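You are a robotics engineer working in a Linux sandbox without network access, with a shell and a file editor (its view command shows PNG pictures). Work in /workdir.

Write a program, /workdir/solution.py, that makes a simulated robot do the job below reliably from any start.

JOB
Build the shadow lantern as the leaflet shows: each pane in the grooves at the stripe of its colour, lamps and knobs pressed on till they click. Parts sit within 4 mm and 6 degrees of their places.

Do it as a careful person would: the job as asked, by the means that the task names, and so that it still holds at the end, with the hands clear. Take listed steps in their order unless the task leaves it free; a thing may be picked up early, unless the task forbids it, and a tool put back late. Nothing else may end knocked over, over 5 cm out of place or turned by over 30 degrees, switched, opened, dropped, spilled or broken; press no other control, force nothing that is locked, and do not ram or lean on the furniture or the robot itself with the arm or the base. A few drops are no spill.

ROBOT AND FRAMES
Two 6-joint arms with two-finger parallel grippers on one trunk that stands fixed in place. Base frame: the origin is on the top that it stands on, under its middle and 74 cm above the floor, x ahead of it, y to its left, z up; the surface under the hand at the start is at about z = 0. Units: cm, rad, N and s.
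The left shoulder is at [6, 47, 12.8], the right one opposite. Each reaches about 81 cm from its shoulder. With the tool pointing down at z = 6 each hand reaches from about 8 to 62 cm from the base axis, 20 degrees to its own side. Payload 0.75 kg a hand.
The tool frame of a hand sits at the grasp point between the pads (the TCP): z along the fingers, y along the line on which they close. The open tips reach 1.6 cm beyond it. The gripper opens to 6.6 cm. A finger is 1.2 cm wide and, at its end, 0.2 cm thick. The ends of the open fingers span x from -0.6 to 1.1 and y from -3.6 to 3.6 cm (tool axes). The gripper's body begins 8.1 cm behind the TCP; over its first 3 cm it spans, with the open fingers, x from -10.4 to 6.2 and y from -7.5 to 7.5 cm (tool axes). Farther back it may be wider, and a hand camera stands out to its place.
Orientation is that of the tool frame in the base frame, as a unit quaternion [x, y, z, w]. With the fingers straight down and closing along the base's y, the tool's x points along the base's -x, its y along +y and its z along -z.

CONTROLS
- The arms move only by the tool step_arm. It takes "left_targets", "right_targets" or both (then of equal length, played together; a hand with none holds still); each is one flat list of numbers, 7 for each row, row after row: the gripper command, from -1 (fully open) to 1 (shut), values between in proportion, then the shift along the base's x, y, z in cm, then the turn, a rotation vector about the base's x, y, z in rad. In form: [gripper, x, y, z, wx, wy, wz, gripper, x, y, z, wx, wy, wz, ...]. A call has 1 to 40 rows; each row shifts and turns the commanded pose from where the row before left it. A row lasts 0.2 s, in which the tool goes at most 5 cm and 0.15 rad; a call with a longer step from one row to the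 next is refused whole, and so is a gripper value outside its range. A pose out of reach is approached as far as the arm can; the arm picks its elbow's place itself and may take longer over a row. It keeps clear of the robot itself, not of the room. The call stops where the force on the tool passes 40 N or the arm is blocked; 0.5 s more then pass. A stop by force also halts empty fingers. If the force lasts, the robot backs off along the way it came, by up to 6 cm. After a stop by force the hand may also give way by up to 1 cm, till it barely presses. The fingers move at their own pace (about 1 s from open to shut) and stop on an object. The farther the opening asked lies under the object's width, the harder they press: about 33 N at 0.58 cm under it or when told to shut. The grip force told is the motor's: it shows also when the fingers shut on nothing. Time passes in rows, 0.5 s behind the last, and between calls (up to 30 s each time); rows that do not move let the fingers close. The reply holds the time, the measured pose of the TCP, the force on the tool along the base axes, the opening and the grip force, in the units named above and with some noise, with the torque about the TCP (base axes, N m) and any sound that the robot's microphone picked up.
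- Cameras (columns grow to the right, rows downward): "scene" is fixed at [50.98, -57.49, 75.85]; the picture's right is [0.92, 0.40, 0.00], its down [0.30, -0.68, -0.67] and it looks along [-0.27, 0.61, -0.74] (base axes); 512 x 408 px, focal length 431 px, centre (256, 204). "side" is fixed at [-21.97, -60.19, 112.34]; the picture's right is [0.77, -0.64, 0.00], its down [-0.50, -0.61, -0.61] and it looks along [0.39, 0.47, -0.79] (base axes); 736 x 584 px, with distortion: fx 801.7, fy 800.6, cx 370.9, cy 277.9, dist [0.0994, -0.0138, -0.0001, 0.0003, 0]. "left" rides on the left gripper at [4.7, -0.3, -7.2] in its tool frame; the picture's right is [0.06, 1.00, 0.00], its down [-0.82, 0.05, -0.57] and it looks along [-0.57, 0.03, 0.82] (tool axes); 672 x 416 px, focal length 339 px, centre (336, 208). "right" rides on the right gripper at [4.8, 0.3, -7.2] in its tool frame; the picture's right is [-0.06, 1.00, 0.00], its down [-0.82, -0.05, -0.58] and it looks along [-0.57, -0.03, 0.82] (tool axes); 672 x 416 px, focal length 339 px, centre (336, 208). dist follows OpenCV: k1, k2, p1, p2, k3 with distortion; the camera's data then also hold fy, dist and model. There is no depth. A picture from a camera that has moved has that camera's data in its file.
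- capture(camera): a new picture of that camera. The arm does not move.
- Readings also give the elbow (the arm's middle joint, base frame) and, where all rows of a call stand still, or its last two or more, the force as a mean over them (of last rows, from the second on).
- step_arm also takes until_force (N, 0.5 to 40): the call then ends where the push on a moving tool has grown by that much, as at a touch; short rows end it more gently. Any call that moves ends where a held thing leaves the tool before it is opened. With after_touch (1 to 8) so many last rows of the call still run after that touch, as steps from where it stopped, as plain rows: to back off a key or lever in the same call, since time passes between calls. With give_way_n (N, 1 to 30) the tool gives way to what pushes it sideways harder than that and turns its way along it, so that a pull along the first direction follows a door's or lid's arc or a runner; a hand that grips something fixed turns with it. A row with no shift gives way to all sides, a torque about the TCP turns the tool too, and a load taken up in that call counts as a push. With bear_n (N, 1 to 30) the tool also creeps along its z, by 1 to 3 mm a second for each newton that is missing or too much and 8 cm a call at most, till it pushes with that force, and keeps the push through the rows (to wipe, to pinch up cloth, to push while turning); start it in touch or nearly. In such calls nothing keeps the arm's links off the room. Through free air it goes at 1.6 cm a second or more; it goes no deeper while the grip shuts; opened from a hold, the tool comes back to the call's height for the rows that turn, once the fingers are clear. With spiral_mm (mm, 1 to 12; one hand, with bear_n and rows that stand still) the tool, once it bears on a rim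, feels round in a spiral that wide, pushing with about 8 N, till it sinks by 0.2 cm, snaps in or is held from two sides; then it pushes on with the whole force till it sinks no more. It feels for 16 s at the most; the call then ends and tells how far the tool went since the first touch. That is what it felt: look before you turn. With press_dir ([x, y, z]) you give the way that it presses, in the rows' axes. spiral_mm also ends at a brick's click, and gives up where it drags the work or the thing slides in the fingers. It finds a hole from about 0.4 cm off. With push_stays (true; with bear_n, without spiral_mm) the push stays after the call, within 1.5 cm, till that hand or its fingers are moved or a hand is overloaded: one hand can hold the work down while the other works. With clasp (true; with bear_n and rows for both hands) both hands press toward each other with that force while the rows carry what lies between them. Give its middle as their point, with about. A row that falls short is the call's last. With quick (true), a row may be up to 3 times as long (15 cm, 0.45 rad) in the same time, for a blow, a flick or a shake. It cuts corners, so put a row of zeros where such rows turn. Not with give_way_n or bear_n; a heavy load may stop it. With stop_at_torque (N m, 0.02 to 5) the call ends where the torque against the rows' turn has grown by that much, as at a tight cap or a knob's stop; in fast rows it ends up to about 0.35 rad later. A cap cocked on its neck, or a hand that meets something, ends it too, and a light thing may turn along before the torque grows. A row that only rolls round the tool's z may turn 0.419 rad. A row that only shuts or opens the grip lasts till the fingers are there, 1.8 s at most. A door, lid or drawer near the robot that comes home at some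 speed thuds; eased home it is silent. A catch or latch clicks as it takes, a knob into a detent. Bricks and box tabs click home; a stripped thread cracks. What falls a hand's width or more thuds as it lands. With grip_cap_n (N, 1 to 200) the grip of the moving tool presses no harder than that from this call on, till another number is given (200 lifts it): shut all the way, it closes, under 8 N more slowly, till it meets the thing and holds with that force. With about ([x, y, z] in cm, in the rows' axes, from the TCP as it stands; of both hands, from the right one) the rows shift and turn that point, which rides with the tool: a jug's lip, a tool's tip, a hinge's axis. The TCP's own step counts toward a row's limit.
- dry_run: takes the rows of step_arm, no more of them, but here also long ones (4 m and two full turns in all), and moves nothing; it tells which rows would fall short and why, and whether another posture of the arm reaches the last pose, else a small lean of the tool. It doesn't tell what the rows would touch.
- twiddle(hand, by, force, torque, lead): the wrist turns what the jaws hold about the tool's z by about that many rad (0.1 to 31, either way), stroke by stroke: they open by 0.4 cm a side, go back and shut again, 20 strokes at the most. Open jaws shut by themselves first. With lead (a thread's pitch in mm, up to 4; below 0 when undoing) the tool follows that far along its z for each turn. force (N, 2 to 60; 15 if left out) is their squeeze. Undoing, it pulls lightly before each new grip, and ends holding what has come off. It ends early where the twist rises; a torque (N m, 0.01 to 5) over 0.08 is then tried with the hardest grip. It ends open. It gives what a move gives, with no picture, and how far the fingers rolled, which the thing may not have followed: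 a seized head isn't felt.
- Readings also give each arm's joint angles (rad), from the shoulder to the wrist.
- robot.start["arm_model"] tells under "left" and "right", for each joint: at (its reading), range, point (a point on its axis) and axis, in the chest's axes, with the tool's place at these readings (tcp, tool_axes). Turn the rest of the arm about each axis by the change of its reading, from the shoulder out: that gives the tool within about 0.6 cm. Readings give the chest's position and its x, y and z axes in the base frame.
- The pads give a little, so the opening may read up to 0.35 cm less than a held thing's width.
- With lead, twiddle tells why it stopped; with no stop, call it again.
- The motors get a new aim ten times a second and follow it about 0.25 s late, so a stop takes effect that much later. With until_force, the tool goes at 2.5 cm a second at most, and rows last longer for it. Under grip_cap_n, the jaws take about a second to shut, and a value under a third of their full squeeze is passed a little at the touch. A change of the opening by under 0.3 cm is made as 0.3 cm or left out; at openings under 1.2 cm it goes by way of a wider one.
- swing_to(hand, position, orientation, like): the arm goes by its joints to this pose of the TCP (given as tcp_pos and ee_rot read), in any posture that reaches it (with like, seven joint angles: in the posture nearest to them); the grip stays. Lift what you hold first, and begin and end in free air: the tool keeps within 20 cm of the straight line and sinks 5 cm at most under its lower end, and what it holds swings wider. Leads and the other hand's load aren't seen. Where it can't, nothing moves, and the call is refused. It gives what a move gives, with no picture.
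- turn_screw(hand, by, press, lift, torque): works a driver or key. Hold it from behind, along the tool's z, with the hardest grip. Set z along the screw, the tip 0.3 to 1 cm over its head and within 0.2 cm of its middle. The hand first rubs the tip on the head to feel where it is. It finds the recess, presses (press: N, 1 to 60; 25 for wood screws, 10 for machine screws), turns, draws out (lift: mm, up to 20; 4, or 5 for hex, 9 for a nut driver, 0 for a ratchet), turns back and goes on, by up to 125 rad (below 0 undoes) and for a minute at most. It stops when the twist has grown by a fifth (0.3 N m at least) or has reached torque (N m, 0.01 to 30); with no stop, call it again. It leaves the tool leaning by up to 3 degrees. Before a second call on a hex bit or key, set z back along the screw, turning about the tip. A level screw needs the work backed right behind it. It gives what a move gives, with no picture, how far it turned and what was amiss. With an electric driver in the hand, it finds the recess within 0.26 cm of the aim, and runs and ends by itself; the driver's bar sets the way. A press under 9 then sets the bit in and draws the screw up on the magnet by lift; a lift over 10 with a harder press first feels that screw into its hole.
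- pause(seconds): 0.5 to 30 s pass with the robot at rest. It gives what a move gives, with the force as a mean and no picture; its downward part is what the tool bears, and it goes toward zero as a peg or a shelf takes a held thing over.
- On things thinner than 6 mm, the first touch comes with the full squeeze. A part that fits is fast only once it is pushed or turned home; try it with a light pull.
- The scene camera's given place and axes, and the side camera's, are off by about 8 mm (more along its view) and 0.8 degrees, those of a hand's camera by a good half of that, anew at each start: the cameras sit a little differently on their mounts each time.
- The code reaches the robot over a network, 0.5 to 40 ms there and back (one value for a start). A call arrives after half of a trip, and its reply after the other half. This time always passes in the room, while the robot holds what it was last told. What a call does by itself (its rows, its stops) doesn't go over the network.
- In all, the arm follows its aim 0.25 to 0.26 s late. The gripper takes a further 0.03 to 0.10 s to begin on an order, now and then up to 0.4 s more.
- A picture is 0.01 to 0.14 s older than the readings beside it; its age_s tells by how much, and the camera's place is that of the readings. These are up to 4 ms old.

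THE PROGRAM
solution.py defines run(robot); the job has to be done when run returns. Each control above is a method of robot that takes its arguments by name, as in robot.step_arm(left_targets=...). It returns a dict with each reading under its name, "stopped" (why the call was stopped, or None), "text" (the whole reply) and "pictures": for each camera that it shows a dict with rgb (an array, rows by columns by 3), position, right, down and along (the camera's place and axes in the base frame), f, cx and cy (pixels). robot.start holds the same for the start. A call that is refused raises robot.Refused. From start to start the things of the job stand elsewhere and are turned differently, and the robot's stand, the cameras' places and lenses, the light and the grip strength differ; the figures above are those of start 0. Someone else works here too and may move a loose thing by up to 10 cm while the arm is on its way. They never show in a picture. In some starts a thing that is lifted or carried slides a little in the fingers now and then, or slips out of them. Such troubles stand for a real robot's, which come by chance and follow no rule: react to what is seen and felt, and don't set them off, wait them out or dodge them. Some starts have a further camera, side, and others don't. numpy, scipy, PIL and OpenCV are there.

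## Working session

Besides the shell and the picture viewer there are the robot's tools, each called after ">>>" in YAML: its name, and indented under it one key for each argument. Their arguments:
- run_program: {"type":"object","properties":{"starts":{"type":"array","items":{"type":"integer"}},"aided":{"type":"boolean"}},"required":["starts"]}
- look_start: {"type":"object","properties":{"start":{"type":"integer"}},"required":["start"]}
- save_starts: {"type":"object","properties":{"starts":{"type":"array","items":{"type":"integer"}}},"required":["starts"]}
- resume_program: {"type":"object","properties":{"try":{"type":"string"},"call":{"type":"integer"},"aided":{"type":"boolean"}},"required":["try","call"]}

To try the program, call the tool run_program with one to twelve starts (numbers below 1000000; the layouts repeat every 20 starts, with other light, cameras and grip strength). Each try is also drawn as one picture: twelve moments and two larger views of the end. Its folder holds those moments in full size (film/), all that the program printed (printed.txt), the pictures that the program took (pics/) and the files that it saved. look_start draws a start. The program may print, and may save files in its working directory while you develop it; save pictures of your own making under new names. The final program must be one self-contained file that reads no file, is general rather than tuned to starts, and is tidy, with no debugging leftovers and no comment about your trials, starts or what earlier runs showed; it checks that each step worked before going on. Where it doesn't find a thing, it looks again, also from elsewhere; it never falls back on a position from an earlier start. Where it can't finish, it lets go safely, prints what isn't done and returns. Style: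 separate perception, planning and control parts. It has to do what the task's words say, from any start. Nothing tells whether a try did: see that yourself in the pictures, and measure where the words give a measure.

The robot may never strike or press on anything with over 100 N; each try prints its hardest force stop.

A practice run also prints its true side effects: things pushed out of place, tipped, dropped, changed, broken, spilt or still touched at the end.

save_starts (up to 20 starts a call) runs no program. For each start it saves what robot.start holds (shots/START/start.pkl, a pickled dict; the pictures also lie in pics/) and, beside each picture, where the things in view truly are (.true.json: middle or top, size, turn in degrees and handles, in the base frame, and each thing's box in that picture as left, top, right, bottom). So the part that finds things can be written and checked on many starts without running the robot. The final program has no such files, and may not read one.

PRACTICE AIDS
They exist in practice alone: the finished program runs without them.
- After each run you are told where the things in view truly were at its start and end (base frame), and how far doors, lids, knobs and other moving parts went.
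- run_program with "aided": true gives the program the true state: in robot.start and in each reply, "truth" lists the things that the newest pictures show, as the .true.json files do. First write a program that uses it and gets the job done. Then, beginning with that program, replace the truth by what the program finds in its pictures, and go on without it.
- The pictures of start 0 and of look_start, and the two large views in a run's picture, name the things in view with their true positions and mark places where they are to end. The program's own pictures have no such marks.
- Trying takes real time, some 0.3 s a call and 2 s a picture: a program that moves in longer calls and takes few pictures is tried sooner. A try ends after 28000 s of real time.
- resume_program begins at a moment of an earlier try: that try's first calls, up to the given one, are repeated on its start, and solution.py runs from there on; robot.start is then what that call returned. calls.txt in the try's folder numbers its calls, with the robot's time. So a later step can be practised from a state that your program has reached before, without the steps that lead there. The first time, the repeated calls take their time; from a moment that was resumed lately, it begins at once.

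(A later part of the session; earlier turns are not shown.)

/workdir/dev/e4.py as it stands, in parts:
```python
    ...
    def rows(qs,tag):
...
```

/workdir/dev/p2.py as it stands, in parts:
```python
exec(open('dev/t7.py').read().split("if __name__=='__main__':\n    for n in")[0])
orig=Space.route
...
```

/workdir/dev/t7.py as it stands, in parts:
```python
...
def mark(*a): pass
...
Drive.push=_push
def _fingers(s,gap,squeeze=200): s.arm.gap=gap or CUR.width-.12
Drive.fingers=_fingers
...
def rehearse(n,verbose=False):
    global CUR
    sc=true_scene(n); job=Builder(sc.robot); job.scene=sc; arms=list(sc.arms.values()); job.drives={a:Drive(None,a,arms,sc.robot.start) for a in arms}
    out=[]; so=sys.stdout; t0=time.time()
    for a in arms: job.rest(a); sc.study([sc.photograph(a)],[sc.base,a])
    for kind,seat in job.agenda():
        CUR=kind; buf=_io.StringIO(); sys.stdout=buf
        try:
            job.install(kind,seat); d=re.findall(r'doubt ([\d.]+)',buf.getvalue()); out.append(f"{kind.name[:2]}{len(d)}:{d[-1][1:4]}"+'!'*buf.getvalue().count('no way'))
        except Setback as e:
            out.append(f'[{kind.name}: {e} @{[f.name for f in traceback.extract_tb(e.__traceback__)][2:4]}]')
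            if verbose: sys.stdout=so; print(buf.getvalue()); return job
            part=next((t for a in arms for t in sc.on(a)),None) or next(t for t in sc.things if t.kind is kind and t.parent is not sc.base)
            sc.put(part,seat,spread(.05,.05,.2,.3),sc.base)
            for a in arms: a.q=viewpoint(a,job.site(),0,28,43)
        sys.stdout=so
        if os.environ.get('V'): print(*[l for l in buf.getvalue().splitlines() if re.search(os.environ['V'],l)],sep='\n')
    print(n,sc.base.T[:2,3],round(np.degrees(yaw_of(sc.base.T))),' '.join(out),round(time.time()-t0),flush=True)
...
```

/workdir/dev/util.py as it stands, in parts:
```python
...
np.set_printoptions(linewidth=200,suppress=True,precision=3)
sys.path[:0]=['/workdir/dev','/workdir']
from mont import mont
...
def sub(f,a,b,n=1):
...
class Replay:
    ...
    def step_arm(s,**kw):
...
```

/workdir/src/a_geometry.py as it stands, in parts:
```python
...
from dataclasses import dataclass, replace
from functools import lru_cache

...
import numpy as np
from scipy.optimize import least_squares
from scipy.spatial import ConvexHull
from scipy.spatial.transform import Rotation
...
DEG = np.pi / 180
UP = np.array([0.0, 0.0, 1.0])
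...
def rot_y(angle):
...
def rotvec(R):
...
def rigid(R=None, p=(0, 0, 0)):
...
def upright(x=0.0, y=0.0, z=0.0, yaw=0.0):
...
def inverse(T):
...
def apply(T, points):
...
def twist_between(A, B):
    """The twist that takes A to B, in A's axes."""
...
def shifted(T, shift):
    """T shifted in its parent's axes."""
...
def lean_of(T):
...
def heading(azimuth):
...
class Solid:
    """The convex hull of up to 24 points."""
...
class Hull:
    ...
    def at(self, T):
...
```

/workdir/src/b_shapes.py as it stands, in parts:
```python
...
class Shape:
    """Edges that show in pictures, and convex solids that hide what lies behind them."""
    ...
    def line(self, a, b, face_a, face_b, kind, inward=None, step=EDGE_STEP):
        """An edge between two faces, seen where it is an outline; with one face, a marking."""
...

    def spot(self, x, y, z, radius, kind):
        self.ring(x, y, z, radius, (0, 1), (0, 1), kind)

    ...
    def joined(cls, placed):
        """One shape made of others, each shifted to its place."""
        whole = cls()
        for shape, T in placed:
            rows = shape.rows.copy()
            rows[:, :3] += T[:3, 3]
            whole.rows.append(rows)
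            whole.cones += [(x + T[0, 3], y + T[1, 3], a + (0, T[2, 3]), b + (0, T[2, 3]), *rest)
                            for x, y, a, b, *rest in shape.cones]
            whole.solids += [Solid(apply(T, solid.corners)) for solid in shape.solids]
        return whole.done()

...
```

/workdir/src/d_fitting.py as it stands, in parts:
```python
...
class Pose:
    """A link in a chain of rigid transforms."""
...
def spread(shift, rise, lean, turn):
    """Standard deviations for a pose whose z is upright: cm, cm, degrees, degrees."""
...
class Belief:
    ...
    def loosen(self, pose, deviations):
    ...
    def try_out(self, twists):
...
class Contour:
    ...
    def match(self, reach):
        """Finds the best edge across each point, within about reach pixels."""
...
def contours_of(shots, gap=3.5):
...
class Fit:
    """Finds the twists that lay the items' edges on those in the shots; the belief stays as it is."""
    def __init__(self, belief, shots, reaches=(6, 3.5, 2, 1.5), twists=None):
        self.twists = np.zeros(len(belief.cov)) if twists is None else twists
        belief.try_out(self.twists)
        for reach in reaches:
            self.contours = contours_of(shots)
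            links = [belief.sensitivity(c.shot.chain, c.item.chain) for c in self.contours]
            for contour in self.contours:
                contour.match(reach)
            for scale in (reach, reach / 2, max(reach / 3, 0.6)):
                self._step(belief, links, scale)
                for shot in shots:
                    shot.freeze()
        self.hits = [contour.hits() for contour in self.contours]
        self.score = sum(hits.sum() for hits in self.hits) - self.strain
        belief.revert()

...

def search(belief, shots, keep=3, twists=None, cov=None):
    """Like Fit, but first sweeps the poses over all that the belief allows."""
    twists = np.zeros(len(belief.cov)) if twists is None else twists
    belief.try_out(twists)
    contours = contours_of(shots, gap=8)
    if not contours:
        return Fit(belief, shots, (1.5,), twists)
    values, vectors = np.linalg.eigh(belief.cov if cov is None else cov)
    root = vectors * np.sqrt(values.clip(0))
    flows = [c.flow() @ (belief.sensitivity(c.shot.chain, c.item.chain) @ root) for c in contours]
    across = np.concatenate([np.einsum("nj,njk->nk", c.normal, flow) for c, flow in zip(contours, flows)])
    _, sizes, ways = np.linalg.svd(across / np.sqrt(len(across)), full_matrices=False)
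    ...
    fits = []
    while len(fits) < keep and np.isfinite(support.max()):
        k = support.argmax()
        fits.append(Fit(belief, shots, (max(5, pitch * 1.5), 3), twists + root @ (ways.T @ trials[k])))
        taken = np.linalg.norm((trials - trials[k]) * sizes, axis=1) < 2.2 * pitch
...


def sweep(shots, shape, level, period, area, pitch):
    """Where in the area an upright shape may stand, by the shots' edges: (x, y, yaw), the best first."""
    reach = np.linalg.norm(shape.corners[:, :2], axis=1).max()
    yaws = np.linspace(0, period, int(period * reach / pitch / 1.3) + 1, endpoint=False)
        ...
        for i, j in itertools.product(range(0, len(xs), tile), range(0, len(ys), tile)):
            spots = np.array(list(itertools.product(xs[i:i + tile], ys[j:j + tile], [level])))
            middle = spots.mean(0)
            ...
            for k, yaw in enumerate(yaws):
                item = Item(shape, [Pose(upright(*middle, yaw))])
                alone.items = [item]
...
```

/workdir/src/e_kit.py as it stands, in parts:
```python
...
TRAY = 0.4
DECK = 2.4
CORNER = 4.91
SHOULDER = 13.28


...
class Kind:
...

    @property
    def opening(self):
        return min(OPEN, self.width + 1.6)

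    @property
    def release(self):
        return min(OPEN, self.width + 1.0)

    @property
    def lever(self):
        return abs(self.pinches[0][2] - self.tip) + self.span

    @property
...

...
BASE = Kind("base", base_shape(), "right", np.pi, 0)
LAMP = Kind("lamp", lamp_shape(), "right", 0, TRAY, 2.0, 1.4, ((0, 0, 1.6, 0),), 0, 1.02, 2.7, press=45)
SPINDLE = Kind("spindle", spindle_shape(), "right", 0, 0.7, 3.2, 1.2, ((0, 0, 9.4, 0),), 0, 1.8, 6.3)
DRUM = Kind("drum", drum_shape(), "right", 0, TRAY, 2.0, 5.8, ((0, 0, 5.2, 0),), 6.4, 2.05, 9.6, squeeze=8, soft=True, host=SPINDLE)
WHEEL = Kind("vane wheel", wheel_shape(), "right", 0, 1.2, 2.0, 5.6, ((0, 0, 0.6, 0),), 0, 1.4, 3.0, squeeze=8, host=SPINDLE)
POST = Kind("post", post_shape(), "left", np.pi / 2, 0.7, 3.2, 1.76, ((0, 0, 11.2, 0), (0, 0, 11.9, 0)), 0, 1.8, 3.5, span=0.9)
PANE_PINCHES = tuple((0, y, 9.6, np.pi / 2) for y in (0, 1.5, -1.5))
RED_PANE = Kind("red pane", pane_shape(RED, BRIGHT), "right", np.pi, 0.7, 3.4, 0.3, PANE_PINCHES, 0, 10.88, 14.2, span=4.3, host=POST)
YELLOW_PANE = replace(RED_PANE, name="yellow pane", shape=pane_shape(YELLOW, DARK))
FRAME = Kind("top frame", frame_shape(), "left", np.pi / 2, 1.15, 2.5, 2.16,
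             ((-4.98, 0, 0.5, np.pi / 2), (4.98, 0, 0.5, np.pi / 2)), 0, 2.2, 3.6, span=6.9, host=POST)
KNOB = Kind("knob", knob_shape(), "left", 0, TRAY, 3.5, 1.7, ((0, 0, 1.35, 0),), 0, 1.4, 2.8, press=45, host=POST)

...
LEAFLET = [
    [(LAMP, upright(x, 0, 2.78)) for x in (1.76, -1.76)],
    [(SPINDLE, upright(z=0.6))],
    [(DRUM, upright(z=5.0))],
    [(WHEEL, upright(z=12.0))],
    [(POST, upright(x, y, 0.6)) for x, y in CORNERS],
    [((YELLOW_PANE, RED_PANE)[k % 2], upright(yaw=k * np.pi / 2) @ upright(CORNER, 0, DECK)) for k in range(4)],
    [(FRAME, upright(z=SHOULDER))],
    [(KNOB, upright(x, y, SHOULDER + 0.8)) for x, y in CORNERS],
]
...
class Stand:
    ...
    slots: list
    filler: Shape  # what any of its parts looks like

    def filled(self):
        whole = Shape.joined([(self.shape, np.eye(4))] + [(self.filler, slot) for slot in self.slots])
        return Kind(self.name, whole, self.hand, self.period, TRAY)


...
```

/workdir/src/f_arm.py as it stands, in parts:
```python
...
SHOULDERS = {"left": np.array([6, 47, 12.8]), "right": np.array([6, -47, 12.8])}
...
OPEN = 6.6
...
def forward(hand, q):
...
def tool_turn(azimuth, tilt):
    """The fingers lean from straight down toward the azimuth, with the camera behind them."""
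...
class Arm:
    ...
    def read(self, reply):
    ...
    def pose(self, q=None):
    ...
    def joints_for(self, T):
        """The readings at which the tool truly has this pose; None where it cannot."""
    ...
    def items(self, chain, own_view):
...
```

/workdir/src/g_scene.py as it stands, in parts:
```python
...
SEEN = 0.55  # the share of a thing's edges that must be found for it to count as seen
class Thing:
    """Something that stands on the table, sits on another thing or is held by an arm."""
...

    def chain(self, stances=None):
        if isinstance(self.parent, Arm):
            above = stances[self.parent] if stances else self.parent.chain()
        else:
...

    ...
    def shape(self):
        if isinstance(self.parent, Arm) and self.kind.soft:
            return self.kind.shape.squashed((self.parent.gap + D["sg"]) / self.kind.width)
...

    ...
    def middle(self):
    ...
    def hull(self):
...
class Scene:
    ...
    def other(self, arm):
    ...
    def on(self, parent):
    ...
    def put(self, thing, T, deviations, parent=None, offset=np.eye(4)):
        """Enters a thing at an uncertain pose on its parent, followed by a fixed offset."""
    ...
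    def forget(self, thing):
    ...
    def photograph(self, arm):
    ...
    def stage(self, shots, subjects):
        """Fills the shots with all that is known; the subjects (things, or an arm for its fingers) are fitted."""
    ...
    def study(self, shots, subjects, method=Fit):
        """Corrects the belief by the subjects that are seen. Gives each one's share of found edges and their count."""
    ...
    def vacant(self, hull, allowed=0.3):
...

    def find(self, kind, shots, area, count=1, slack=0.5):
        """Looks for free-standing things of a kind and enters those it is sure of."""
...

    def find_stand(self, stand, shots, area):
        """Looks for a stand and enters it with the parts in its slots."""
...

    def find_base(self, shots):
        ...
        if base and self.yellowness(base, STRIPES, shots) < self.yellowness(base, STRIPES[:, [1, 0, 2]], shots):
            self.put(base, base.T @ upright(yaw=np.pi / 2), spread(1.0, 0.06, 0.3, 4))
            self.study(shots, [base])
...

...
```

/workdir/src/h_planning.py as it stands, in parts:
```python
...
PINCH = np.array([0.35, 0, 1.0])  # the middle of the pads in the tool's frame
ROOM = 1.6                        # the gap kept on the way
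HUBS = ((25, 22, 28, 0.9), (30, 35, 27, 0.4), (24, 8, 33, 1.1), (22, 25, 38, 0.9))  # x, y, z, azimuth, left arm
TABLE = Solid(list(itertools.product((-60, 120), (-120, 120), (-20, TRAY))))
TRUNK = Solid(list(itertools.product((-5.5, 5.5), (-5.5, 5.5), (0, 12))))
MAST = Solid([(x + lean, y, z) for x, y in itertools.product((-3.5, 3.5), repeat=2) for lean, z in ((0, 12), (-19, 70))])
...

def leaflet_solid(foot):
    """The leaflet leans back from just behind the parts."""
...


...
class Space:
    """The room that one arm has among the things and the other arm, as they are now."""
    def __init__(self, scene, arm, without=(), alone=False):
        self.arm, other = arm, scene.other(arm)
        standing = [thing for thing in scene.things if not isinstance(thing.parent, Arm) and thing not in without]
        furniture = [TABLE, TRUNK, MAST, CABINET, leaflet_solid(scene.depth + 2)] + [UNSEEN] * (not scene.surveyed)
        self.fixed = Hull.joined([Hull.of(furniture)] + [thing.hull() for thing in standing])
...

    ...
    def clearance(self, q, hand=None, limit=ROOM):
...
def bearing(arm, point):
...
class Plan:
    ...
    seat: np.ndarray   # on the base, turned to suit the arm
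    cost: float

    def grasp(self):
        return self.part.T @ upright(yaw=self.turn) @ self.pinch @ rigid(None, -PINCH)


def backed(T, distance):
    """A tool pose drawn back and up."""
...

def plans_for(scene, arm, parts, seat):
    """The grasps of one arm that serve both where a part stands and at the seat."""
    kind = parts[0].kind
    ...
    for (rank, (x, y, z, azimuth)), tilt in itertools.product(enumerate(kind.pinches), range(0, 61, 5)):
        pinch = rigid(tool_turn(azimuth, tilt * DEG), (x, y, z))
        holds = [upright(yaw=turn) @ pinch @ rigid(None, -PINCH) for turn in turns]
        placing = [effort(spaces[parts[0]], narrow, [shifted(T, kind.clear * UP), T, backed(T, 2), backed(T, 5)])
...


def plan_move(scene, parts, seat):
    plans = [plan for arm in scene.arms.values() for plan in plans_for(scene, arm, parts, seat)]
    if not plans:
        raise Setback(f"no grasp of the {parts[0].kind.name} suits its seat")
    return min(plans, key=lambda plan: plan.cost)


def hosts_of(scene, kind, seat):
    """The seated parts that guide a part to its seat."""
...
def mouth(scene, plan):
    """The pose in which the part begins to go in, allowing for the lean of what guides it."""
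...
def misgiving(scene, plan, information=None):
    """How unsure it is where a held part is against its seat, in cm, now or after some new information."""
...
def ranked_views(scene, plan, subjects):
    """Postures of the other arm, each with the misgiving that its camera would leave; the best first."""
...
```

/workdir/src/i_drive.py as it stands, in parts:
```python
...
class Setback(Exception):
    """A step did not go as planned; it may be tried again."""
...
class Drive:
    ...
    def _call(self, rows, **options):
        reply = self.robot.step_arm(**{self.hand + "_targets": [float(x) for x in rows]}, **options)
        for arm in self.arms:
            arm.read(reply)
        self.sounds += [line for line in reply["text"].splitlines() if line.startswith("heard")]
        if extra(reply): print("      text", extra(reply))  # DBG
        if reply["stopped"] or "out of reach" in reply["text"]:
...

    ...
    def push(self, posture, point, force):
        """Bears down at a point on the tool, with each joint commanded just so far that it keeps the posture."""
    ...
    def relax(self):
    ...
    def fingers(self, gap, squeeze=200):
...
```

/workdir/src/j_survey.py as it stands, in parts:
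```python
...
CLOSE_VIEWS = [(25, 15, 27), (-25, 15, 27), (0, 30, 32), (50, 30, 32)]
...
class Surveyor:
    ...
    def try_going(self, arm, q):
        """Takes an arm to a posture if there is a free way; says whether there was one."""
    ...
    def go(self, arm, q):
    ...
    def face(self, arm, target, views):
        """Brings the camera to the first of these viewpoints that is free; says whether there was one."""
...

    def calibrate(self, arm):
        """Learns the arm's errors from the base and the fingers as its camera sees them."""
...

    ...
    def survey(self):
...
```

```bash
cd /workdir; cp -r src src_old2; python3 - <<'E'
import sys; sys.path[:0]=['dev']
from util import *
# ---- kit
k='src/e_kit.py'
sub(k,'SHOULDER = 13.28\n','')
sub(k,'0, 1.02, 2.7, press=45)','0, 0.93, 2.6, press=45)')
sub(k,'((0, 0, 9.4, 0),), 0, 1.8, 6.3)','((0, 0, 9.4, 0),), 0, 1.72, 6.2)')
sub(k,'6.4, 2.05, 9.6,','6.4, 2.0, 9.6,')
sub(k,'(0, 0, 11.9, 0)), 0, 1.8, 3.5,','(0, 0, 11.9, 0)), 0, 1.71, 3.4,')
sub(k,'0, 10.88, 14.2,','0, 10.9, 14.2,')
sub(k,'0, 2.2, 3.6,','0, 2.03, 3.5,')
sub(k,'0, 1.4, 2.8, press','0, 1.28, 2.7, press')
sub(k,'upright(x, 0, 2.78)','upright(x, 0, 2.87)')
sub(k,'[(SPINDLE, upright(z=0.6))]','[(SPINDLE, upright(z=0.68))]')
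sub(k,'upright(z=5.0)','upright(z=5.08)')
sub(k,'upright(z=12.0)','upright(z=12.08)')
sub(k,'upright(x, y, 0.6))','upright(x, y, 0.69))')
sub(k,'upright(CORNER, 0, DECK)','upright(CORNER, 0, 2.5)')
sub(k,'upright(z=SHOULDER)','upright(z=13.47)')
sub(k,'SHOULDER + 0.8','14.22')
sub(k,'''    @property
    def lever(self):''','''    @property
    def home(self):
        """How far over its seat it may seem to stop, before any pressing, and yet be in."""
        return 0.45 if self.press else 0.3

    @property
    def lying(self):
        """Its pose on the table when it has fallen over, about its middle."""
        return rigid(rot_y(np.pi / 2), (-self.shape.corners[:, 2].max() / 2, 0, self.width / 2))

    @property
    def lever(self):''')
sub(k,'''    def filled(self):
        whole = Shape.joined([(self.shape, np.eye(4))] + [(self.filler, slot) for slot in self.slots])
        return Kind(self.name, whole, self.hand, self.period, TRAY)''','''    def filled(self):
        whole = Shape.joined([(self.shape, np.eye(4))] + [(self.filler, slot) for slot in self.slots])
        return Kind(self.name, whole, self.hand, self.period, TRAY)''')
# ---- shapes
sub('src/b_shapes.py','''        """One shape made of others, each shifted to its place."""''','''        """One shape made of others, each upright in its place."""''')
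sub('src/b_shapes.py','''            rows = shape.rows.copy()
            rows[:, :3] += T[:3, 3]
            whole.rows.append(rows)
            whole.cones += [(x + T[0, 3], y + T[1, 3], a + (0, T[2, 3]), b + (0, T[2, 3]), *rest)
''','''            ways = shape.rows[:, 3:15].reshape(-1, 3) @ T[:3, :3].T
            whole.rows.append(np.c_[apply(T, shape.rows[:, :3]), ways.reshape(-1, 12), shape.rows[:, 15:]])
            whole.cones += [(*apply(T, (x, y, 0))[:2], a + (0, T[2, 3]), b + (0, T[2, 3]), *rest)
''')
# ---- fitting
f='src/d_fitting.py'
sub(f,'''def sweep(shots, shape, level, period, area, pitch):
    """Where in the area an upright shape may stand, by the shots' edges: (x, y, yaw), the best first."""
    reach = np.linalg.norm(shape.corners[:, :2], axis=1).max()''','''def search_with_jump(pose, deviations, belief, shots):
    """Like search, but where the shots speak for it, one pose is allowed to have jumped."""
    steady, cov = search(belief, shots), belief.cov.copy()
    belief.loosen(pose, deviations)
    jumped = search(belief, shots)
    print("      jump %.1f %.1f" % (steady.score, jumped.score), end="")  # DBG
    if jumped.score > steady.score + 7:
        return jumped
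    belief.cov = cov
    return steady


def sweep(shots, shape, rest, period, area, pitch):
    """Where in the area a shape may be in its resting pose, by the shots' edges: (x, y, yaw), the best first."""
    reach = np.linalg.norm(apply(rest, shape.corners)[:, :2], axis=1).max()''')
sub(f,'ys[j:j + tile], [level])))','ys[j:j + tile], [0])))')
sub(f,'[Pose(upright(*middle, yaw))]','[Pose(upright(*middle, yaw) @ rest)]')
sub(f,'''def search(belief, shots, keep=3, twists=None, cov=None):''','''def search(belief, shots):''')
sub(f,'''    twists = np.zeros(len(belief.cov)) if twists is None else twists
    belief.try_out(twists)
    contours = contours_of(shots, gap=8)
    if not contours:
        return Fit(belief, shots, (1.5,), twists)
    values, vectors = np.linalg.eigh(belief.cov if cov is None else cov)''','''    contours = contours_of(shots, gap=8)
    if not contours:
        return Fit(belief, shots, (1.5,))
    values, vectors = np.linalg.eigh(belief.cov)''')
sub(f,'len(fits) < keep','len(fits) < 3')
sub(f,'twists + root @ (ways.T @ trials[k])','root @ (ways.T @ trials[k])')
sub('src/a_geometry.py','from functools import lru_cache','from functools import lru_cache, partial')
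sub('src/a_geometry.py','from scipy.optimize import least_squares\n','')
# ---- scene
g='src/g_scene.py'
s=open(g).read(); a=s.index('    def find(self'); b=s.index('    def find_stand')
s=s[:a]+'''    def find(self, kind, shots, area, count=1, slack=0.5, rest=None):
        """Looks for free things of a kind, as the kit comes or in another resting pose; enters the sure ones."""
        self.stage(shots, ())
        doubt = spread(slack, *((0.06, 0.3) if rest is None else (0.25, 3)), 4 * slack * bool(kind.period))
        rest, found = upright(z=kind.rest) if rest is None else rest, []
        pitch = 0.3 if np.ptp(kind.shape.corners, axis=0).max() < 4 else 0.45
        for x, y, yaw, _ in sweep(shots, kind.shape, rest, kind.period, area, pitch):
            if len(found) < count and self.vacant(kind.shape.hull.at(upright(x, y, 0, yaw) @ rest)):
                thing = self.put(Thing(kind), upright(x, y, 0, yaw), doubt, None, rest)
                share, points = self.study(shots, [thing], search)[thing]
                print("   ", kind.name, np.round([x, y], 1), round(_, 2), round(share, 2), points)  # DBG
                if share >= SEEN and points >= 12:
                    found.append(thing)
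                else:
                    self.forget(thing)
        return found

    def relocate(self, thing, shots, reach):
        """Looks near its last place for a thing that was moved or fell, with all that is on it; says if found."""
        family, level = [thing] + self.on(thing), upright(z=TRAY / 2)
        shape = Shape.joined([(thing.shape, np.eye(4))] + [(part.shape, part.on_parent) for part in family[1:]])
        ways = [(level, 2 * np.pi if family[1:] else thing.kind.period)]
        if thing.kind.pinches and thing.kind.width < shape.corners[:, 2].max():
            ways.append((level @ thing.kind.lying, 2 * np.pi))
        area = [(middle - reach, middle + reach) for middle in thing.middle[:2]]
        self.things = [other for other in self.things if other not in family]
        matches = []
        for rest, period in ways:
            for double in self.find(Kind(thing.kind.name, shape, thing.kind.hand, period, 0), shots, area, rest=rest):
                share, points = self.study(shots, [double])[double]
                matches.append((share, double.pose.T, rest))
                self.forget(double)
        self.things += family
        if matches:
            _, T, rest = max(matches, key=lambda match: match[0])
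            self.put(thing, T, spread(0.3, 0.15, 1.5, 2), None, rest)
            self.study(shots, family)
        return bool(matches)

'''+s[b:]
open(g,'w').write(s)
sub(g,'self.put(base, base.T @ upright(yaw=np.pi / 2), spread(1.0, 0.06, 0.3, 4))','self.put(base, base.T @ upright(yaw=np.pi / 2), spread(1.0, 0.06, 0.3, 4))')
sub(g,'''        if isinstance(self.parent, Arm) and self.kind.soft:''','''        if self.held and self.kind.soft:''')
sub(g,'''        if isinstance(self.parent, Arm):
            above''','''        if self.held:
            above''')
sub(g,'''    def chain(self, stances=None):''','''    @property
    def held(self):
        return isinstance(self.parent, Arm)

    def chain(self, stances=None):''')
sub('src/h_planning.py','if not isinstance(thing.parent, Arm) and thing not in without]','if not thing.held and thing not in without]')
sub(k,'''    filler: Shape  # what any of its parts looks like
''','''    filler: Shape  # what any of its parts looks like
    pinches = ()
''')
# ---- planning
h='src/h_planning.py'
sub(h,'TABLE = Solid(list(itertools.product((-60, 120), (-120, 120), (-20, TRAY))))\n','')
sub(h,'''def leaflet_solid(foot):''','''def table_solid(level):
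    return Solid(list(itertools.product((-60, 120), (-120, 120), (-20, level))))


def leaflet_solid(foot):''')
sub(h,'''        furniture = [TABLE, TRUNK,''','''        level = np.clip(min([TRAY] + [thing.hull().low[:, 2].min() + 0.05 for thing in without]), 0, TRAY)
        furniture = [table_solid(level), TRUNK,''')
sub(h,'''def plans_for(scene, arm, parts, seat):
    """The grasps of one arm that serve both where a part stands and at the seat."""''','''def plans_for(scene, arm, parts, seat, retreat):
    """The grasps of one arm that serve both where a part is and at the seat; a retreat makes them shallower."""''')
sub(h,'''        pinch = rigid(tool_turn(azimuth, tilt * DEG), (x, y, z))
''','''        pinch = rigid(tool_turn(azimuth, tilt * DEG), (x, y, z)) @ upright(z=-retreat)
''')
sub(h,'''    plans = [plan for arm in scene.arms.values() for plan in plans_for(scene, arm, parts, seat)]
    if not plans:
        raise Setback(f"no grasp of the {parts[0].kind.name} suits its seat")
    return min(plans, key=lambda plan: plan.cost)
''','''    for retreat in (0, 0.25, 0.45):
        plans = [plan for arm in scene.arms.values() for plan in plans_for(scene, arm, parts, seat, retreat)]
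        if plans:
            return min(plans, key=lambda plan: plan.cost)
    raise Setback(f"no grasp of the {parts[0].kind.name} suits its seat")
''')
sub(h,'''    cost: float

''','''    cost: float
    origin: np.ndarray = None  # the tool's pose where it took the part

''')
# ---- drive
i='src/i_drive.py'
sub(i,'''        reply = self.robot.step_arm(**{self.hand + "_targets": [float(x) for x in rows]}, **options)
''','''        try:
            reply = self.robot.step_arm(**{self.hand + "_targets": [float(x) for x in rows]}, **options)
        except self.robot.Refused as refusal:
            raise Setback(f"a move of the {self.hand} arm was refused ({refusal})") from refusal
''')
# ---- survey
j='src/j_survey.py'
s=open(j).read(); a=s.index('    def spot(self'); b=s.index('    def calibrate')
s=s[:a]+'''    def sight(self, arm, thing):
        """The share of a thing's edges that the camera finds about where it was, and their count."""
        scene = self.scene
        root = thing.parent or thing
        group = [root] + scene.on(root) if root is not scene.base else list(dict.fromkeys([root, thing] + scene.on(thing)))
        scene.belief.loosen(root.pose, spread(0.15, 0.03, 0.2, 0.6))
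        for member in group[1:] if root is not scene.base else ():
            scene.belief.loosen(member.pose, spread(0.03, 0.02, 0.4, 0.4))
        found = scene.study([scene.photograph(arm)], group, search)
        print("  spot", arm.hand, thing.kind.name, [np.round(v, 2).tolist() for v in found.values()], thing.middle)  # DBG
        return found[thing]

    def inspect(self, arm, thing):
        """Looks for a thing at its known place from one side after another; says whether it is there."""
        sightings = (self.sight(arm, thing) for view in CLOSE_VIEWS if self.face(arm, thing.middle, [view]))
        return any(share >= SEEN and points >= 12 for share, points in sightings)

    def nearer_first(self, thing):
        return sorted(self.drives, key=lambda arm: np.linalg.norm(thing.middle - SHOULDERS[arm.hand]))

    def seek(self, thing, arms):
        """Searches ever wider around its last place for a thing that is no longer there."""
        scene, place = self.scene, thing.middle * (1, 1, 0)
        scene.surveyed = False
        try:
            for reach, arm in itertools.product((12, 20), arms):
                way = heading(bearing(arm, place))
                shots = [scene.photograph(arm) for swing, tilt in ((25, 8), (-25, 18)) for step in (-0.6, 0, 0.6)
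                         if self.face(arm, place + step * reach * way, [(swing, tilt, 35), (0, tilt + 10, 40)])]
                self.rest(arm)
                if shots and scene.relocate(thing, shots, reach):
                    return True
            return False
        finally:
            scene.surveyed = True

'''+s[b:]
open(j,'w').write(s)
E
cat > src/k_builder.py <<'E'


# ======================================================================================
# Control 3: taking a part and seating it
# ======================================================================================

PECKS = 16
SLIDE = np.array([0.3, 0.02, 0.4, 0.004, 0.06, 0.004])  # how far a part may slide between the pads


class Fitter(Surveyor):
    """Carries out a plan, step by step; a step that fails raises a Setback."""

    def reach(self, arm, T):
        q = arm.joints_for(T)
        if q is None:
            raise Setback(f"a pose is beyond the {arm.hand} arm's reach")
        return q

    def make_room(self, plan):
        """Takes the idle arm out of the way; the working one goes first where it hems that one in."""
        idle = self.scene.other(plan.arm)
        withdraw = self.park if idle is self.nearer_first(plan.part)[0] else self.rest
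        try:
            withdraw(idle)
        except Setback:
            self.rest(plan.arm)
            withdraw(idle)
        if idle.gap < OPEN - 0.3:
            self.drives[idle].fingers(OPEN)

    def gripping(self, plan):
        kind = plan.part.kind
        return max(0.1, 0.6 * kind.width - 0.2) < plan.arm.gap < kind.width + 0.35

    def take(self, plan):
        scene, arm, part, kind = self.scene, plan.arm, plan.part, plan.part.kind
        drive = self.drives[arm]
        self.go(arm, self.reach(arm, backed(plan.grasp(), 6)))
        drive.fingers(kind.opening)
        if self.sight(arm, part)[0] < SEEN:
            if not self.inspect(arm, part):
                raise Setback(f"the {kind.name} is not where it was")
            self.go(arm, self.reach(arm, backed(plan.grasp(), 6)))
        drive.line(backed(plan.grasp(), 2.5))
        drive.line(plan.grasp(), pace=0.8)
        print("  grasp error", twist_between(plan.grasp(), arm.pose()), end="")  # DBG
        drive.fingers(0, kind.squeeze)
        print("  gap", arm.gap, "error", twist_between(plan.grasp(), arm.pose()))  # DBG
        if not self.gripping(plan):
            raise Setback(f"the fingers missed the {kind.name}")
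        plan.origin = arm.pose()
        slip = inverse(plan.origin) @ plan.grasp() @ rigid(None, PINCH)
        slip = rigid(rot_y(rotvec(slip[:3, :3])[1]), slip[:3, 3] * (1, 0, 1))
        scene.put(part, slip, kind.grip_doubt, arm, inverse(plan.pinch))
        drive.line(shifted(plan.origin, kind.lift * UP), free=False)

    def held_at(self, plan, rise):
        """The tool's pose with the part that far over the mouth of its seat."""
        return shifted(mouth(self.scene, plan), rise * UP) @ inverse(plan.part.on_parent)

    def depth(self, plan):
        tip = plan.part.kind.tip * UP
        return (apply(mouth(self.scene, plan), tip) - apply(plan.part.T, tip))[2]

    def subjects(self, plan):
        return [plan.part, self.scene.base] + hosts_of(self.scene, plan.part.kind, plan.seat)

    def look(self, plan, arm, subjects=None):
        """Measures the held part, which may have slid, and what it goes onto; gives those that were seen."""
        scene, part = self.scene, plan.part
        if not self.gripping(plan):
            raise Setback(f"the {part.kind.name} has left the fingers")
        found = scene.study([scene.photograph(arm)], subjects or self.subjects(plan), partial(search_with_jump, part.pose, SLIDE))
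        print("  look", arm.hand, [np.round(v, 2).tolist() for v in found.values()], "doubt %.3f" % misgiving(scene, plan), "grip", twist_between(rigid(None, PINCH), part.pose.T), "off", self.off(plan))  # DBG
        return {subject for subject, (share, points) in found.items() if share >= SEEN}

    def bring(self, plan):
        scene, arm, kind = self.scene, plan.arm, plan.part.kind
        share, points = self.sight(scene.other(arm), scene.base)
        if points > 80 and share < SEEN:
            raise Setback("the base is not where it was")
        self.go(arm, self.reach(arm, self.held_at(plan, kind.clear - kind.entry + 0.5)))
        scene.belief.loosen(plan.part.pose, 0.5 * kind.grip_doubt)
        scene.belief.loosen(scene.base.pose, spread(0.05, 0, 0, 0.3))
        self.look(plan, arm)
        self.drives[arm].line(self.held_at(plan, 1.1))

    def observe(self, plan):
        """Measures the held part against its seat with both hands' cameras, from as many sides as help."""
        scene, observer = self.scene, self.scene.other(plan.arm)
        seen = self.look(plan, plan.arm)
        for count in range(3):
            doubt = misgiving(scene, plan)
            if count and doubt < 0.03:
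                break
            views = [q for hope, q in ranked_views(scene, plan, self.subjects(plan)) if hope < 0.85 * doubt or not count]
            if not any(self.try_going(observer, q) for q in views[:6]):
                break
            seen |= self.look(plan, observer)
        if plan.part not in seen or len(seen) < 2:
            raise Setback(f"the {plan.part.kind.name} is not seen over its seat")

    def look_again(self, plan):
        """Measures anew after a touch, which may have shifted the held part, its hosts and the base."""
        scene = self.scene
        scene.belief.loosen(plan.part.pose, plan.part.kind.grip_doubt * (0.5, 0.2, 0.5, 0.4, 0.8, 0.4))
        scene.belief.loosen(scene.base.pose, spread(0.04, 0, 0, 0.25))
        for host in self.subjects(plan)[2:]:
            scene.belief.loosen(host.pose, spread(0.015, 0, 0.2, 0.7))
        for arm in (plan.arm, scene.other(plan.arm)):
            self.look(plan, arm)

    def hover(self, plan, offset):
        """Brings the part down to just over a spot at the mouth of its seat, till it comes to rest there."""
        high, low = (shifted(self.held_at(plan, rise), offset) for rise in (0.9, 0.35))
        tip = apply(plan.part.on_parent, plan.part.kind.tip * UP)
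        for count in range(5):
            self.drives[plan.arm].line(*[high] * int(self.depth(plan) > -0.7), low, pace=0.5, slack=False)
            miss = apply(plan.arm.pose(), tip) - apply(low, tip)
            print("    hover", (10 * miss).round(1), end="")  # DBG
            if np.linalg.norm(miss * (1, 1, 0.4)) < 0.1 + 0.02 * count:
                break
        print()  # DBG

    def sink(self, plan, offset):
        """Lowers the part in short steps till something bears it; gives how far it then is over its seat."""
        arm, entry, borne = plan.arm, plan.part.kind.entry, False
        depth, unladen = self.depth(plan), arm.force[2]
        while not borne and depth < entry:
            goal = min(max(0.22, depth + np.clip(0.6 * depth, 0.3, 1.5)), entry + 0.25)
            self.drives[arm].line(shifted(self.held_at(plan, -goal), offset), pace=0.5, free=False, slack=False)
            step, depth = goal - depth, self.depth(plan)
            borne = goal - depth > 0.65 * step or goal - depth > 0.12 and arm.force[2] > unladen + 3.5
            print("      sink %.2f" % goal, self.off(plan), "F", arm.force)  # DBG
        return entry - depth

    def insert(self, plan):
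        """Pecks in a widening pattern till the part goes down to its seat, with a fresh look now and then."""
        kind, drive = plan.part.kind, self.drives[plan.arm]
        for count in range(PECKS):
            if count and count % (2 if kind.lever > 3 else 3) == 0:
                drive.line(self.held_at(plan, 1.0), pace=0.5)
                self.look_again(plan)
            offset = 0.045 * np.sqrt(max(0, count - 1)) * heading(2.4 * count)
            print("   peck", count, (10 * offset[:2]).round(1), end="")  # DBG
            self.hover(plan, offset)
            left = self.sink(plan, offset)
            if kind.home < left < kind.entry - 0.35:
                drive.relax()
                self.look_again(plan)
                left = self.sink(plan, 0 * offset)
            if left < kind.home:
                return
        raise Setback(f"the {kind.name} does not find its seat")

    def press(self, plan):
        """Pushes harder and harder till the part clicks."""
        arm, drive, posture = plan.arm, self.drives[plan.arm], plan.arm.q
        foot = (forward(arm.hand, posture) @ plan.part.on_parent)[:3, 3]
        for force in range(10, plan.part.kind.press + 1, 5):
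            drive.push(posture, foot, force)
            print("    push", force, self.off(plan), "F", arm.force)  # DBG
            if any(word in sound for sound in drive.sounds for word in ("snap", "click")):
                return
        raise Setback(f"the {plan.part.kind.name} does not click")

    def let_go(self, plan):
        drive = self.drives[plan.arm]
        drive.relax()
        drive.fingers(plan.part.kind.release)

    def back_off(self, arm):
        tool = arm.pose()
        self.drives[arm].line(backed(tool, 2), pace=0.6)
        self.drives[arm].line(backed(tool, 5))

    def seat(self, plan):
        """Brings the held part to its seat and leaves it there."""
        kind = plan.part.kind
        self.bring(plan)
        self.observe(plan)
        mark(self, plan, "over")  # DBG
        self.drives[plan.arm].sounds.clear()
        self.insert(plan)
        if kind.press:
            self.press(plan)
        self.let_go(plan)
        self.scene.put(plan.part, plan.seat, spread(0.05, 0.15, 0.4, 2 * bool(kind.period)), self.scene.base)
        self.back_off(plan.arm)

    def confirm(self, plan):
        """Checks with both cameras that the part sits where it should."""
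        scene, part = self.scene, plan.part
        scene.belief.loosen(scene.base.pose, spread(0.1, 0, 0, 0.6))
        share, points = scene.study([scene.photograph(arm) for arm in self.drives], self.subjects(plan), search)[part]
        print("  confirm", round(share, 2), points, twist_between(plan.seat, part.on_parent))  # DBG
        if share < SEEN and not any(self.inspect(arm, part) for arm in (plan.arm, scene.other(plan.arm))):
            raise Setback(f"the {part.kind.name} is not seen at its seat")
        miss = twist_between(plan.seat, part.on_parent)
        if np.linalg.norm(miss[:3]) > 0.35 or lean_of(part.on_parent) > 5 * DEG:
            raise Setback(f"the {part.kind.name} does not sit right")
        mark(self, plan, "done")  # DBG

    def off(self, plan):  # DBG
        tip, M, T = plan.part.kind.tip * UP, mouth(self.scene, plan), plan.part.T  # DBG
        return np.r_[10 * (apply(T, tip) - apply(M, tip)), 1000 * rotvec(T[:3, :3] @ M[:3, :3].T)].round(1)  # DBG
E
cat > src/l_job.py <<'E'


# ======================================================================================
# The job: the leaflet's steps, and what to do after a setback
# ======================================================================================

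ATTEMPTS = 6


class Builder(Fitter):

    def __init__(self, robot):
        super().__init__(robot)
        self.plan, self.seated = None, []

    def agenda(self):
        """The seats in the leaflet's order; within a step, the far ones first."""
        base = self.scene.base.T
        return [task for step in LEAFLET for task in
                sorted(step, key=lambda task: -np.linalg.norm((base @ task[1])[:3, 3] - SHOULDERS[task[0].hand]))]

    def install(self, kind, seat):
        scene = self.scene
        if not (self.plan and self.plan.part.held):
            self.plan = None
            self.plan = plan_move(scene, [t for t in scene.things if t.kind is kind and t not in self.seated], seat)
            print(kind.name, self.plan.arm.hand, "tilt %.0f cost %.1f" % (np.degrees(np.arccos(-self.plan.pinch[2, 2])), self.plan.cost), seat[:3, 3])  # DBG
            self.make_room(self.plan)
            self.take(self.plan)
        self.seat(self.plan)
        self.confirm(self.plan)
        self.seated.append(self.plan.part)
        self.plan = None

    def rise(self, plan):
        """Draws the working hand out of whatever it is at, with the part if it still holds that."""
        scene, arm, part = self.scene, plan.arm, plan.part
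        self.drives[arm].relax()
        if part.held and not self.gripping(plan):
            scene.put(part, upright(*part.middle[:2]), spread(0.1, 0.1, 1, 1))
        if part.held:
            rise = part.kind.clear - part.kind.entry + self.depth(plan) + 0.5
            near = np.linalg.norm((part.T - mouth(scene, plan))[:2, 3]) < 3
            self.drives[arm].line(shifted(arm.pose(), (max(rise, 0.5) if near else 0.5) * UP), pace=0.7, free=False)
        elif Space(scene, arm).clearance(arm.q) < ROOM:
            self.drives[arm].fingers(max(arm.gap, part.kind.release))
            self.back_off(arm)

    def track_down(self, thing, arms):
        """Makes sure where a thing is, at its known place or elsewhere."""
        if not any(self.inspect(arm, thing) for arm in arms[:1]) and not self.seek(thing, arms):
            raise Setback(f"the {thing.kind.name} is nowhere to be seen")

    def regroup(self, kind):
        """After a setback: draws the arms back and makes sure of the base and of the part."""
        scene, plan = self.scene, self.plan
        if plan:
            self.rise(plan)
        free = [arm for arm in self.nearer_first(scene.base) if not scene.on(arm)]
        for arm in sorted(self.drives, key=lambda arm: plan is not None and arm is plan.arm):
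            self.rest(arm)
        for arm in free:
            self.drives[arm].fingers(OPEN)
        self.track_down(scene.base, free)
        self.rest(free[0])
        if plan and plan.part.held:
            scene.belief.loosen(plan.part.pose, SLIDE)
            self.look(plan, plan.arm, [plan.part])
            return
        parts = [plan.part] if plan else [t for t in scene.things if t.kind is kind and t not in self.seated]
        for thing in [part.parent for part in parts if part.parent not in (None, scene.base)][:1] + parts:
            arms = self.nearer_first(thing)
            self.track_down(thing, arms)
            self.rest(arms[0])

    def complete(self, kind, seat):
        for attempt in range(ATTEMPTS):
            try:
                if attempt:
                    self.regroup(kind)
                return self.install(kind, seat)
            except Setback as setback:
                print(f"Setback: {setback}.")
                print("!!", setback, "call", self.scene.robot.n)  # DBG
        raise Setback(f"the {kind.name} could not be seated")

    def put_back(self, plan):
        """Sets the held part down where it was taken."""
        arm, drive = plan.arm, self.drives[plan.arm]
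        self.rise(plan)
        if plan.part.held:
            self.go(arm, self.reach(arm, shifted(plan.origin, (plan.part.kind.lift + 1) * UP)))
            for rise in np.arange(plan.part.kind.lift, -0.6, -0.3):
                goal = shifted(plan.origin, rise * UP)
                drive.line(goal, pace=0.5, free=False, slack=False)
                if arm.pose()[2, 3] > goal[2, 3] + 0.3:
                    break
            self.let_go(plan)
            self.scene.put(plan.part, plan.part.T, spread(0.1, 0.1, 1, 1))
            self.back_off(arm)

    def stand_down(self):
        """Lets go of what is still held and takes the hands clear."""
        steps = [partial(self.put_back, self.plan)] if self.plan else []
        for step in steps + [partial(self.rest, arm) for arm in [*self.drives] * 2]:
            try:
                step()
            except Setback as setback:
                print(f"Setback: {setback}.")

    def build(self):
        try:
            self.survey()
            for kind, seat in self.agenda():
                self.complete(kind, seat)
        except Setback as setback:
            left = [kind.name for step in LEAFLET for kind, _ in step]
            for part in self.seated:
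                left.remove(part.kind.name)
            print(f"Not finished: {setback}. Still to be seated: {', '.join(left)}.")
        else:
            print("The lantern is built.")
        self.stand_down()


def run(robot):
    Builder(robot).build()
E
cat > dev/x_exp.py <<'E'
@experiment
def run(robot):
    print(_os.getcwd()); Builder(robot).build()
E
python3 - <<'E'
import sys; sys.path[:0]=['/workdir/dev']
from util import *
sub('dev/t7.py',"job.install(kind,seat);","job.plan=None; job.install(kind,seat);")
sub('dev/t7.py',"            sc.put(part,seat,spread(.05,.05,.2,.3),sc.base)\n","            sc.put(part,seat,spread(.05,.05,.2,.3),sc.base); job.seated.append(part)\n")
sub('dev/t7.py',"s.arm.gap=gap or CUR.width-.12","s.arm.gap=gap or CUR.width-.1")
E
export OMP_NUM_THREADS=1 OPENBLAS_NUM_THREADS=1; (python3 dev/t7.py 4 12 > /tmp/t7a.txt 2>&1 &  python3 dev/t7.py 16 3 > /tmp/t7b.txt 2>&1; wait); cat /tmp/t7a.txt /tmp/t7b.txt | cut -c1-360; grep -h "gap" runs/026*/out.txt runs/022*/out.txt | sed -E 's/.*gap ([0-9.]+).*/\1/' | sort -n | uniq -c | tr '\n' ' '
```

```text
4 [19.1 -6.3] -92 la3:.02 la3:.02 sp3:.02 dr3:.05 va3:.05 po4:.02 po4:.03 po3:.02 po3:.03 ye4:.03 re4:.03 re4:.03 ye3:.04 to3:.04 kn3:.03 kn3:.03 kn3:.03 kn3:.03 38
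12 [28.1 -4.3] -102 la3:.02 la3:.02 sp3:.02 dr3:.04 va4:.04 po5:.02 po3:.03!!!! po3:.02 po2:.04 [yellow pane: a pose is beyond the right arm's reach @['seat', 'bring']] re4:.03 re4:.04 ye4:.03 to3:.04 kn3:.03 kn3:.04 kn3:.03 kn3:.03 41
16 [22.3 -0.4] -18 la3:.02 la3:.02 sp3:.02 dr3:.05 va3:.04 po4:.03 po3:.02 po3:.02 po3:.03 re4:.04 ye4:.04 ye4:.03 re4:.03 to3:.04 kn3:.03 kn3:.03 kn3:.04 kn3:.04 36
3 [36.1 -0.7] 0 la3:.02 la3:.02 sp3:.02 dr3:.05 va3:.04 po5:.02 po4:.02 po3:.02 po3:.02 [red pane: a pose is beyond the right arm's reach @['seat', 'bring']] ye4:.03 ye4:.03 re4:.03 to3:.04 kn3:.03 kn3:.03 kn3:.03 kn3:.03 33
      1 0.19       4 0.2       1 0.22       1 1.06       2 1.24       1 1.5       4 1.51       2 1.52       3 1.53       2 1.55      10 1.7       3 1.71       3 1.73       1 2.07       1 2.08       1 2.09       1 5.47       1 5.52 
```

```bash
cd /workdir && ls && wc -l src/*.py && ls dev runs | head -120
```

```text
dev
mont.py
old
pics
runs
shots
solution.py
src
src_old1
src_old2
start0
summ.py
v
zoom.py
  150 src/a_geometry.py
  134 src/b_shapes.py
  135 src/c_parts.py
  349 src/d_fitting.py
  113 src/e_kit.py
  133 src/f_arm.py
  193 src/g_scene.py
  233 src/h_planning.py
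  109 src/i_drive.py
  140 src/j_survey.py
  207 src/k_builder.py
  127 src/l_job.py
 2023 total
dev:
E.pkl
a1.py
a2.py
a4.py
a5.py
a6.py
build.py
c1.pkl
c1.py
c2.py
c3.py
c4.py
c5.py
c6.py
calls.py
e1.py
e2.py
e3.py
e4.py
hand.py
harness.py
j1.py
j2.py
k1.py
k2.py
k3.py
k4.py
k5.py
k6.py
k7.py
kin.py
lastpics.py
m1.pkl
m1.py
m2.py
m3.py
m4.py
m_base.py
m_finger.py
meas.py
p1.py
p2.py
p3.py
part.sh
r1.py
r2.py
sum.py
t1.py
t2.py
t3.py
t4.py
t5.py
t6.py
t7.py
tailrun.sh
util.py
v1.py
x_exp.py
x_hand.py
x_id.py
x_id2.py
x_show.py
x_survey.py
xlib.py

runs:
002_start16
003_start0
004_start16
005_start4
006_start11
006_start2
006_start7
007_start0
007_start11
007_start7
008_start0
009_start0
009_start17
009_start3
010_start0
011_start0
012_start0
013_start0
014_start0
014_start3
015_start0
016_start0
017_start0
018_start0
019_start0
020_start0
021_start0
022_start0
023_start0
024_start0
024_start1
024_start2
024_start3
025_start1
025_start2
025_start3
025_start4
026_start100
026_start105
026_start208
026_start211
```

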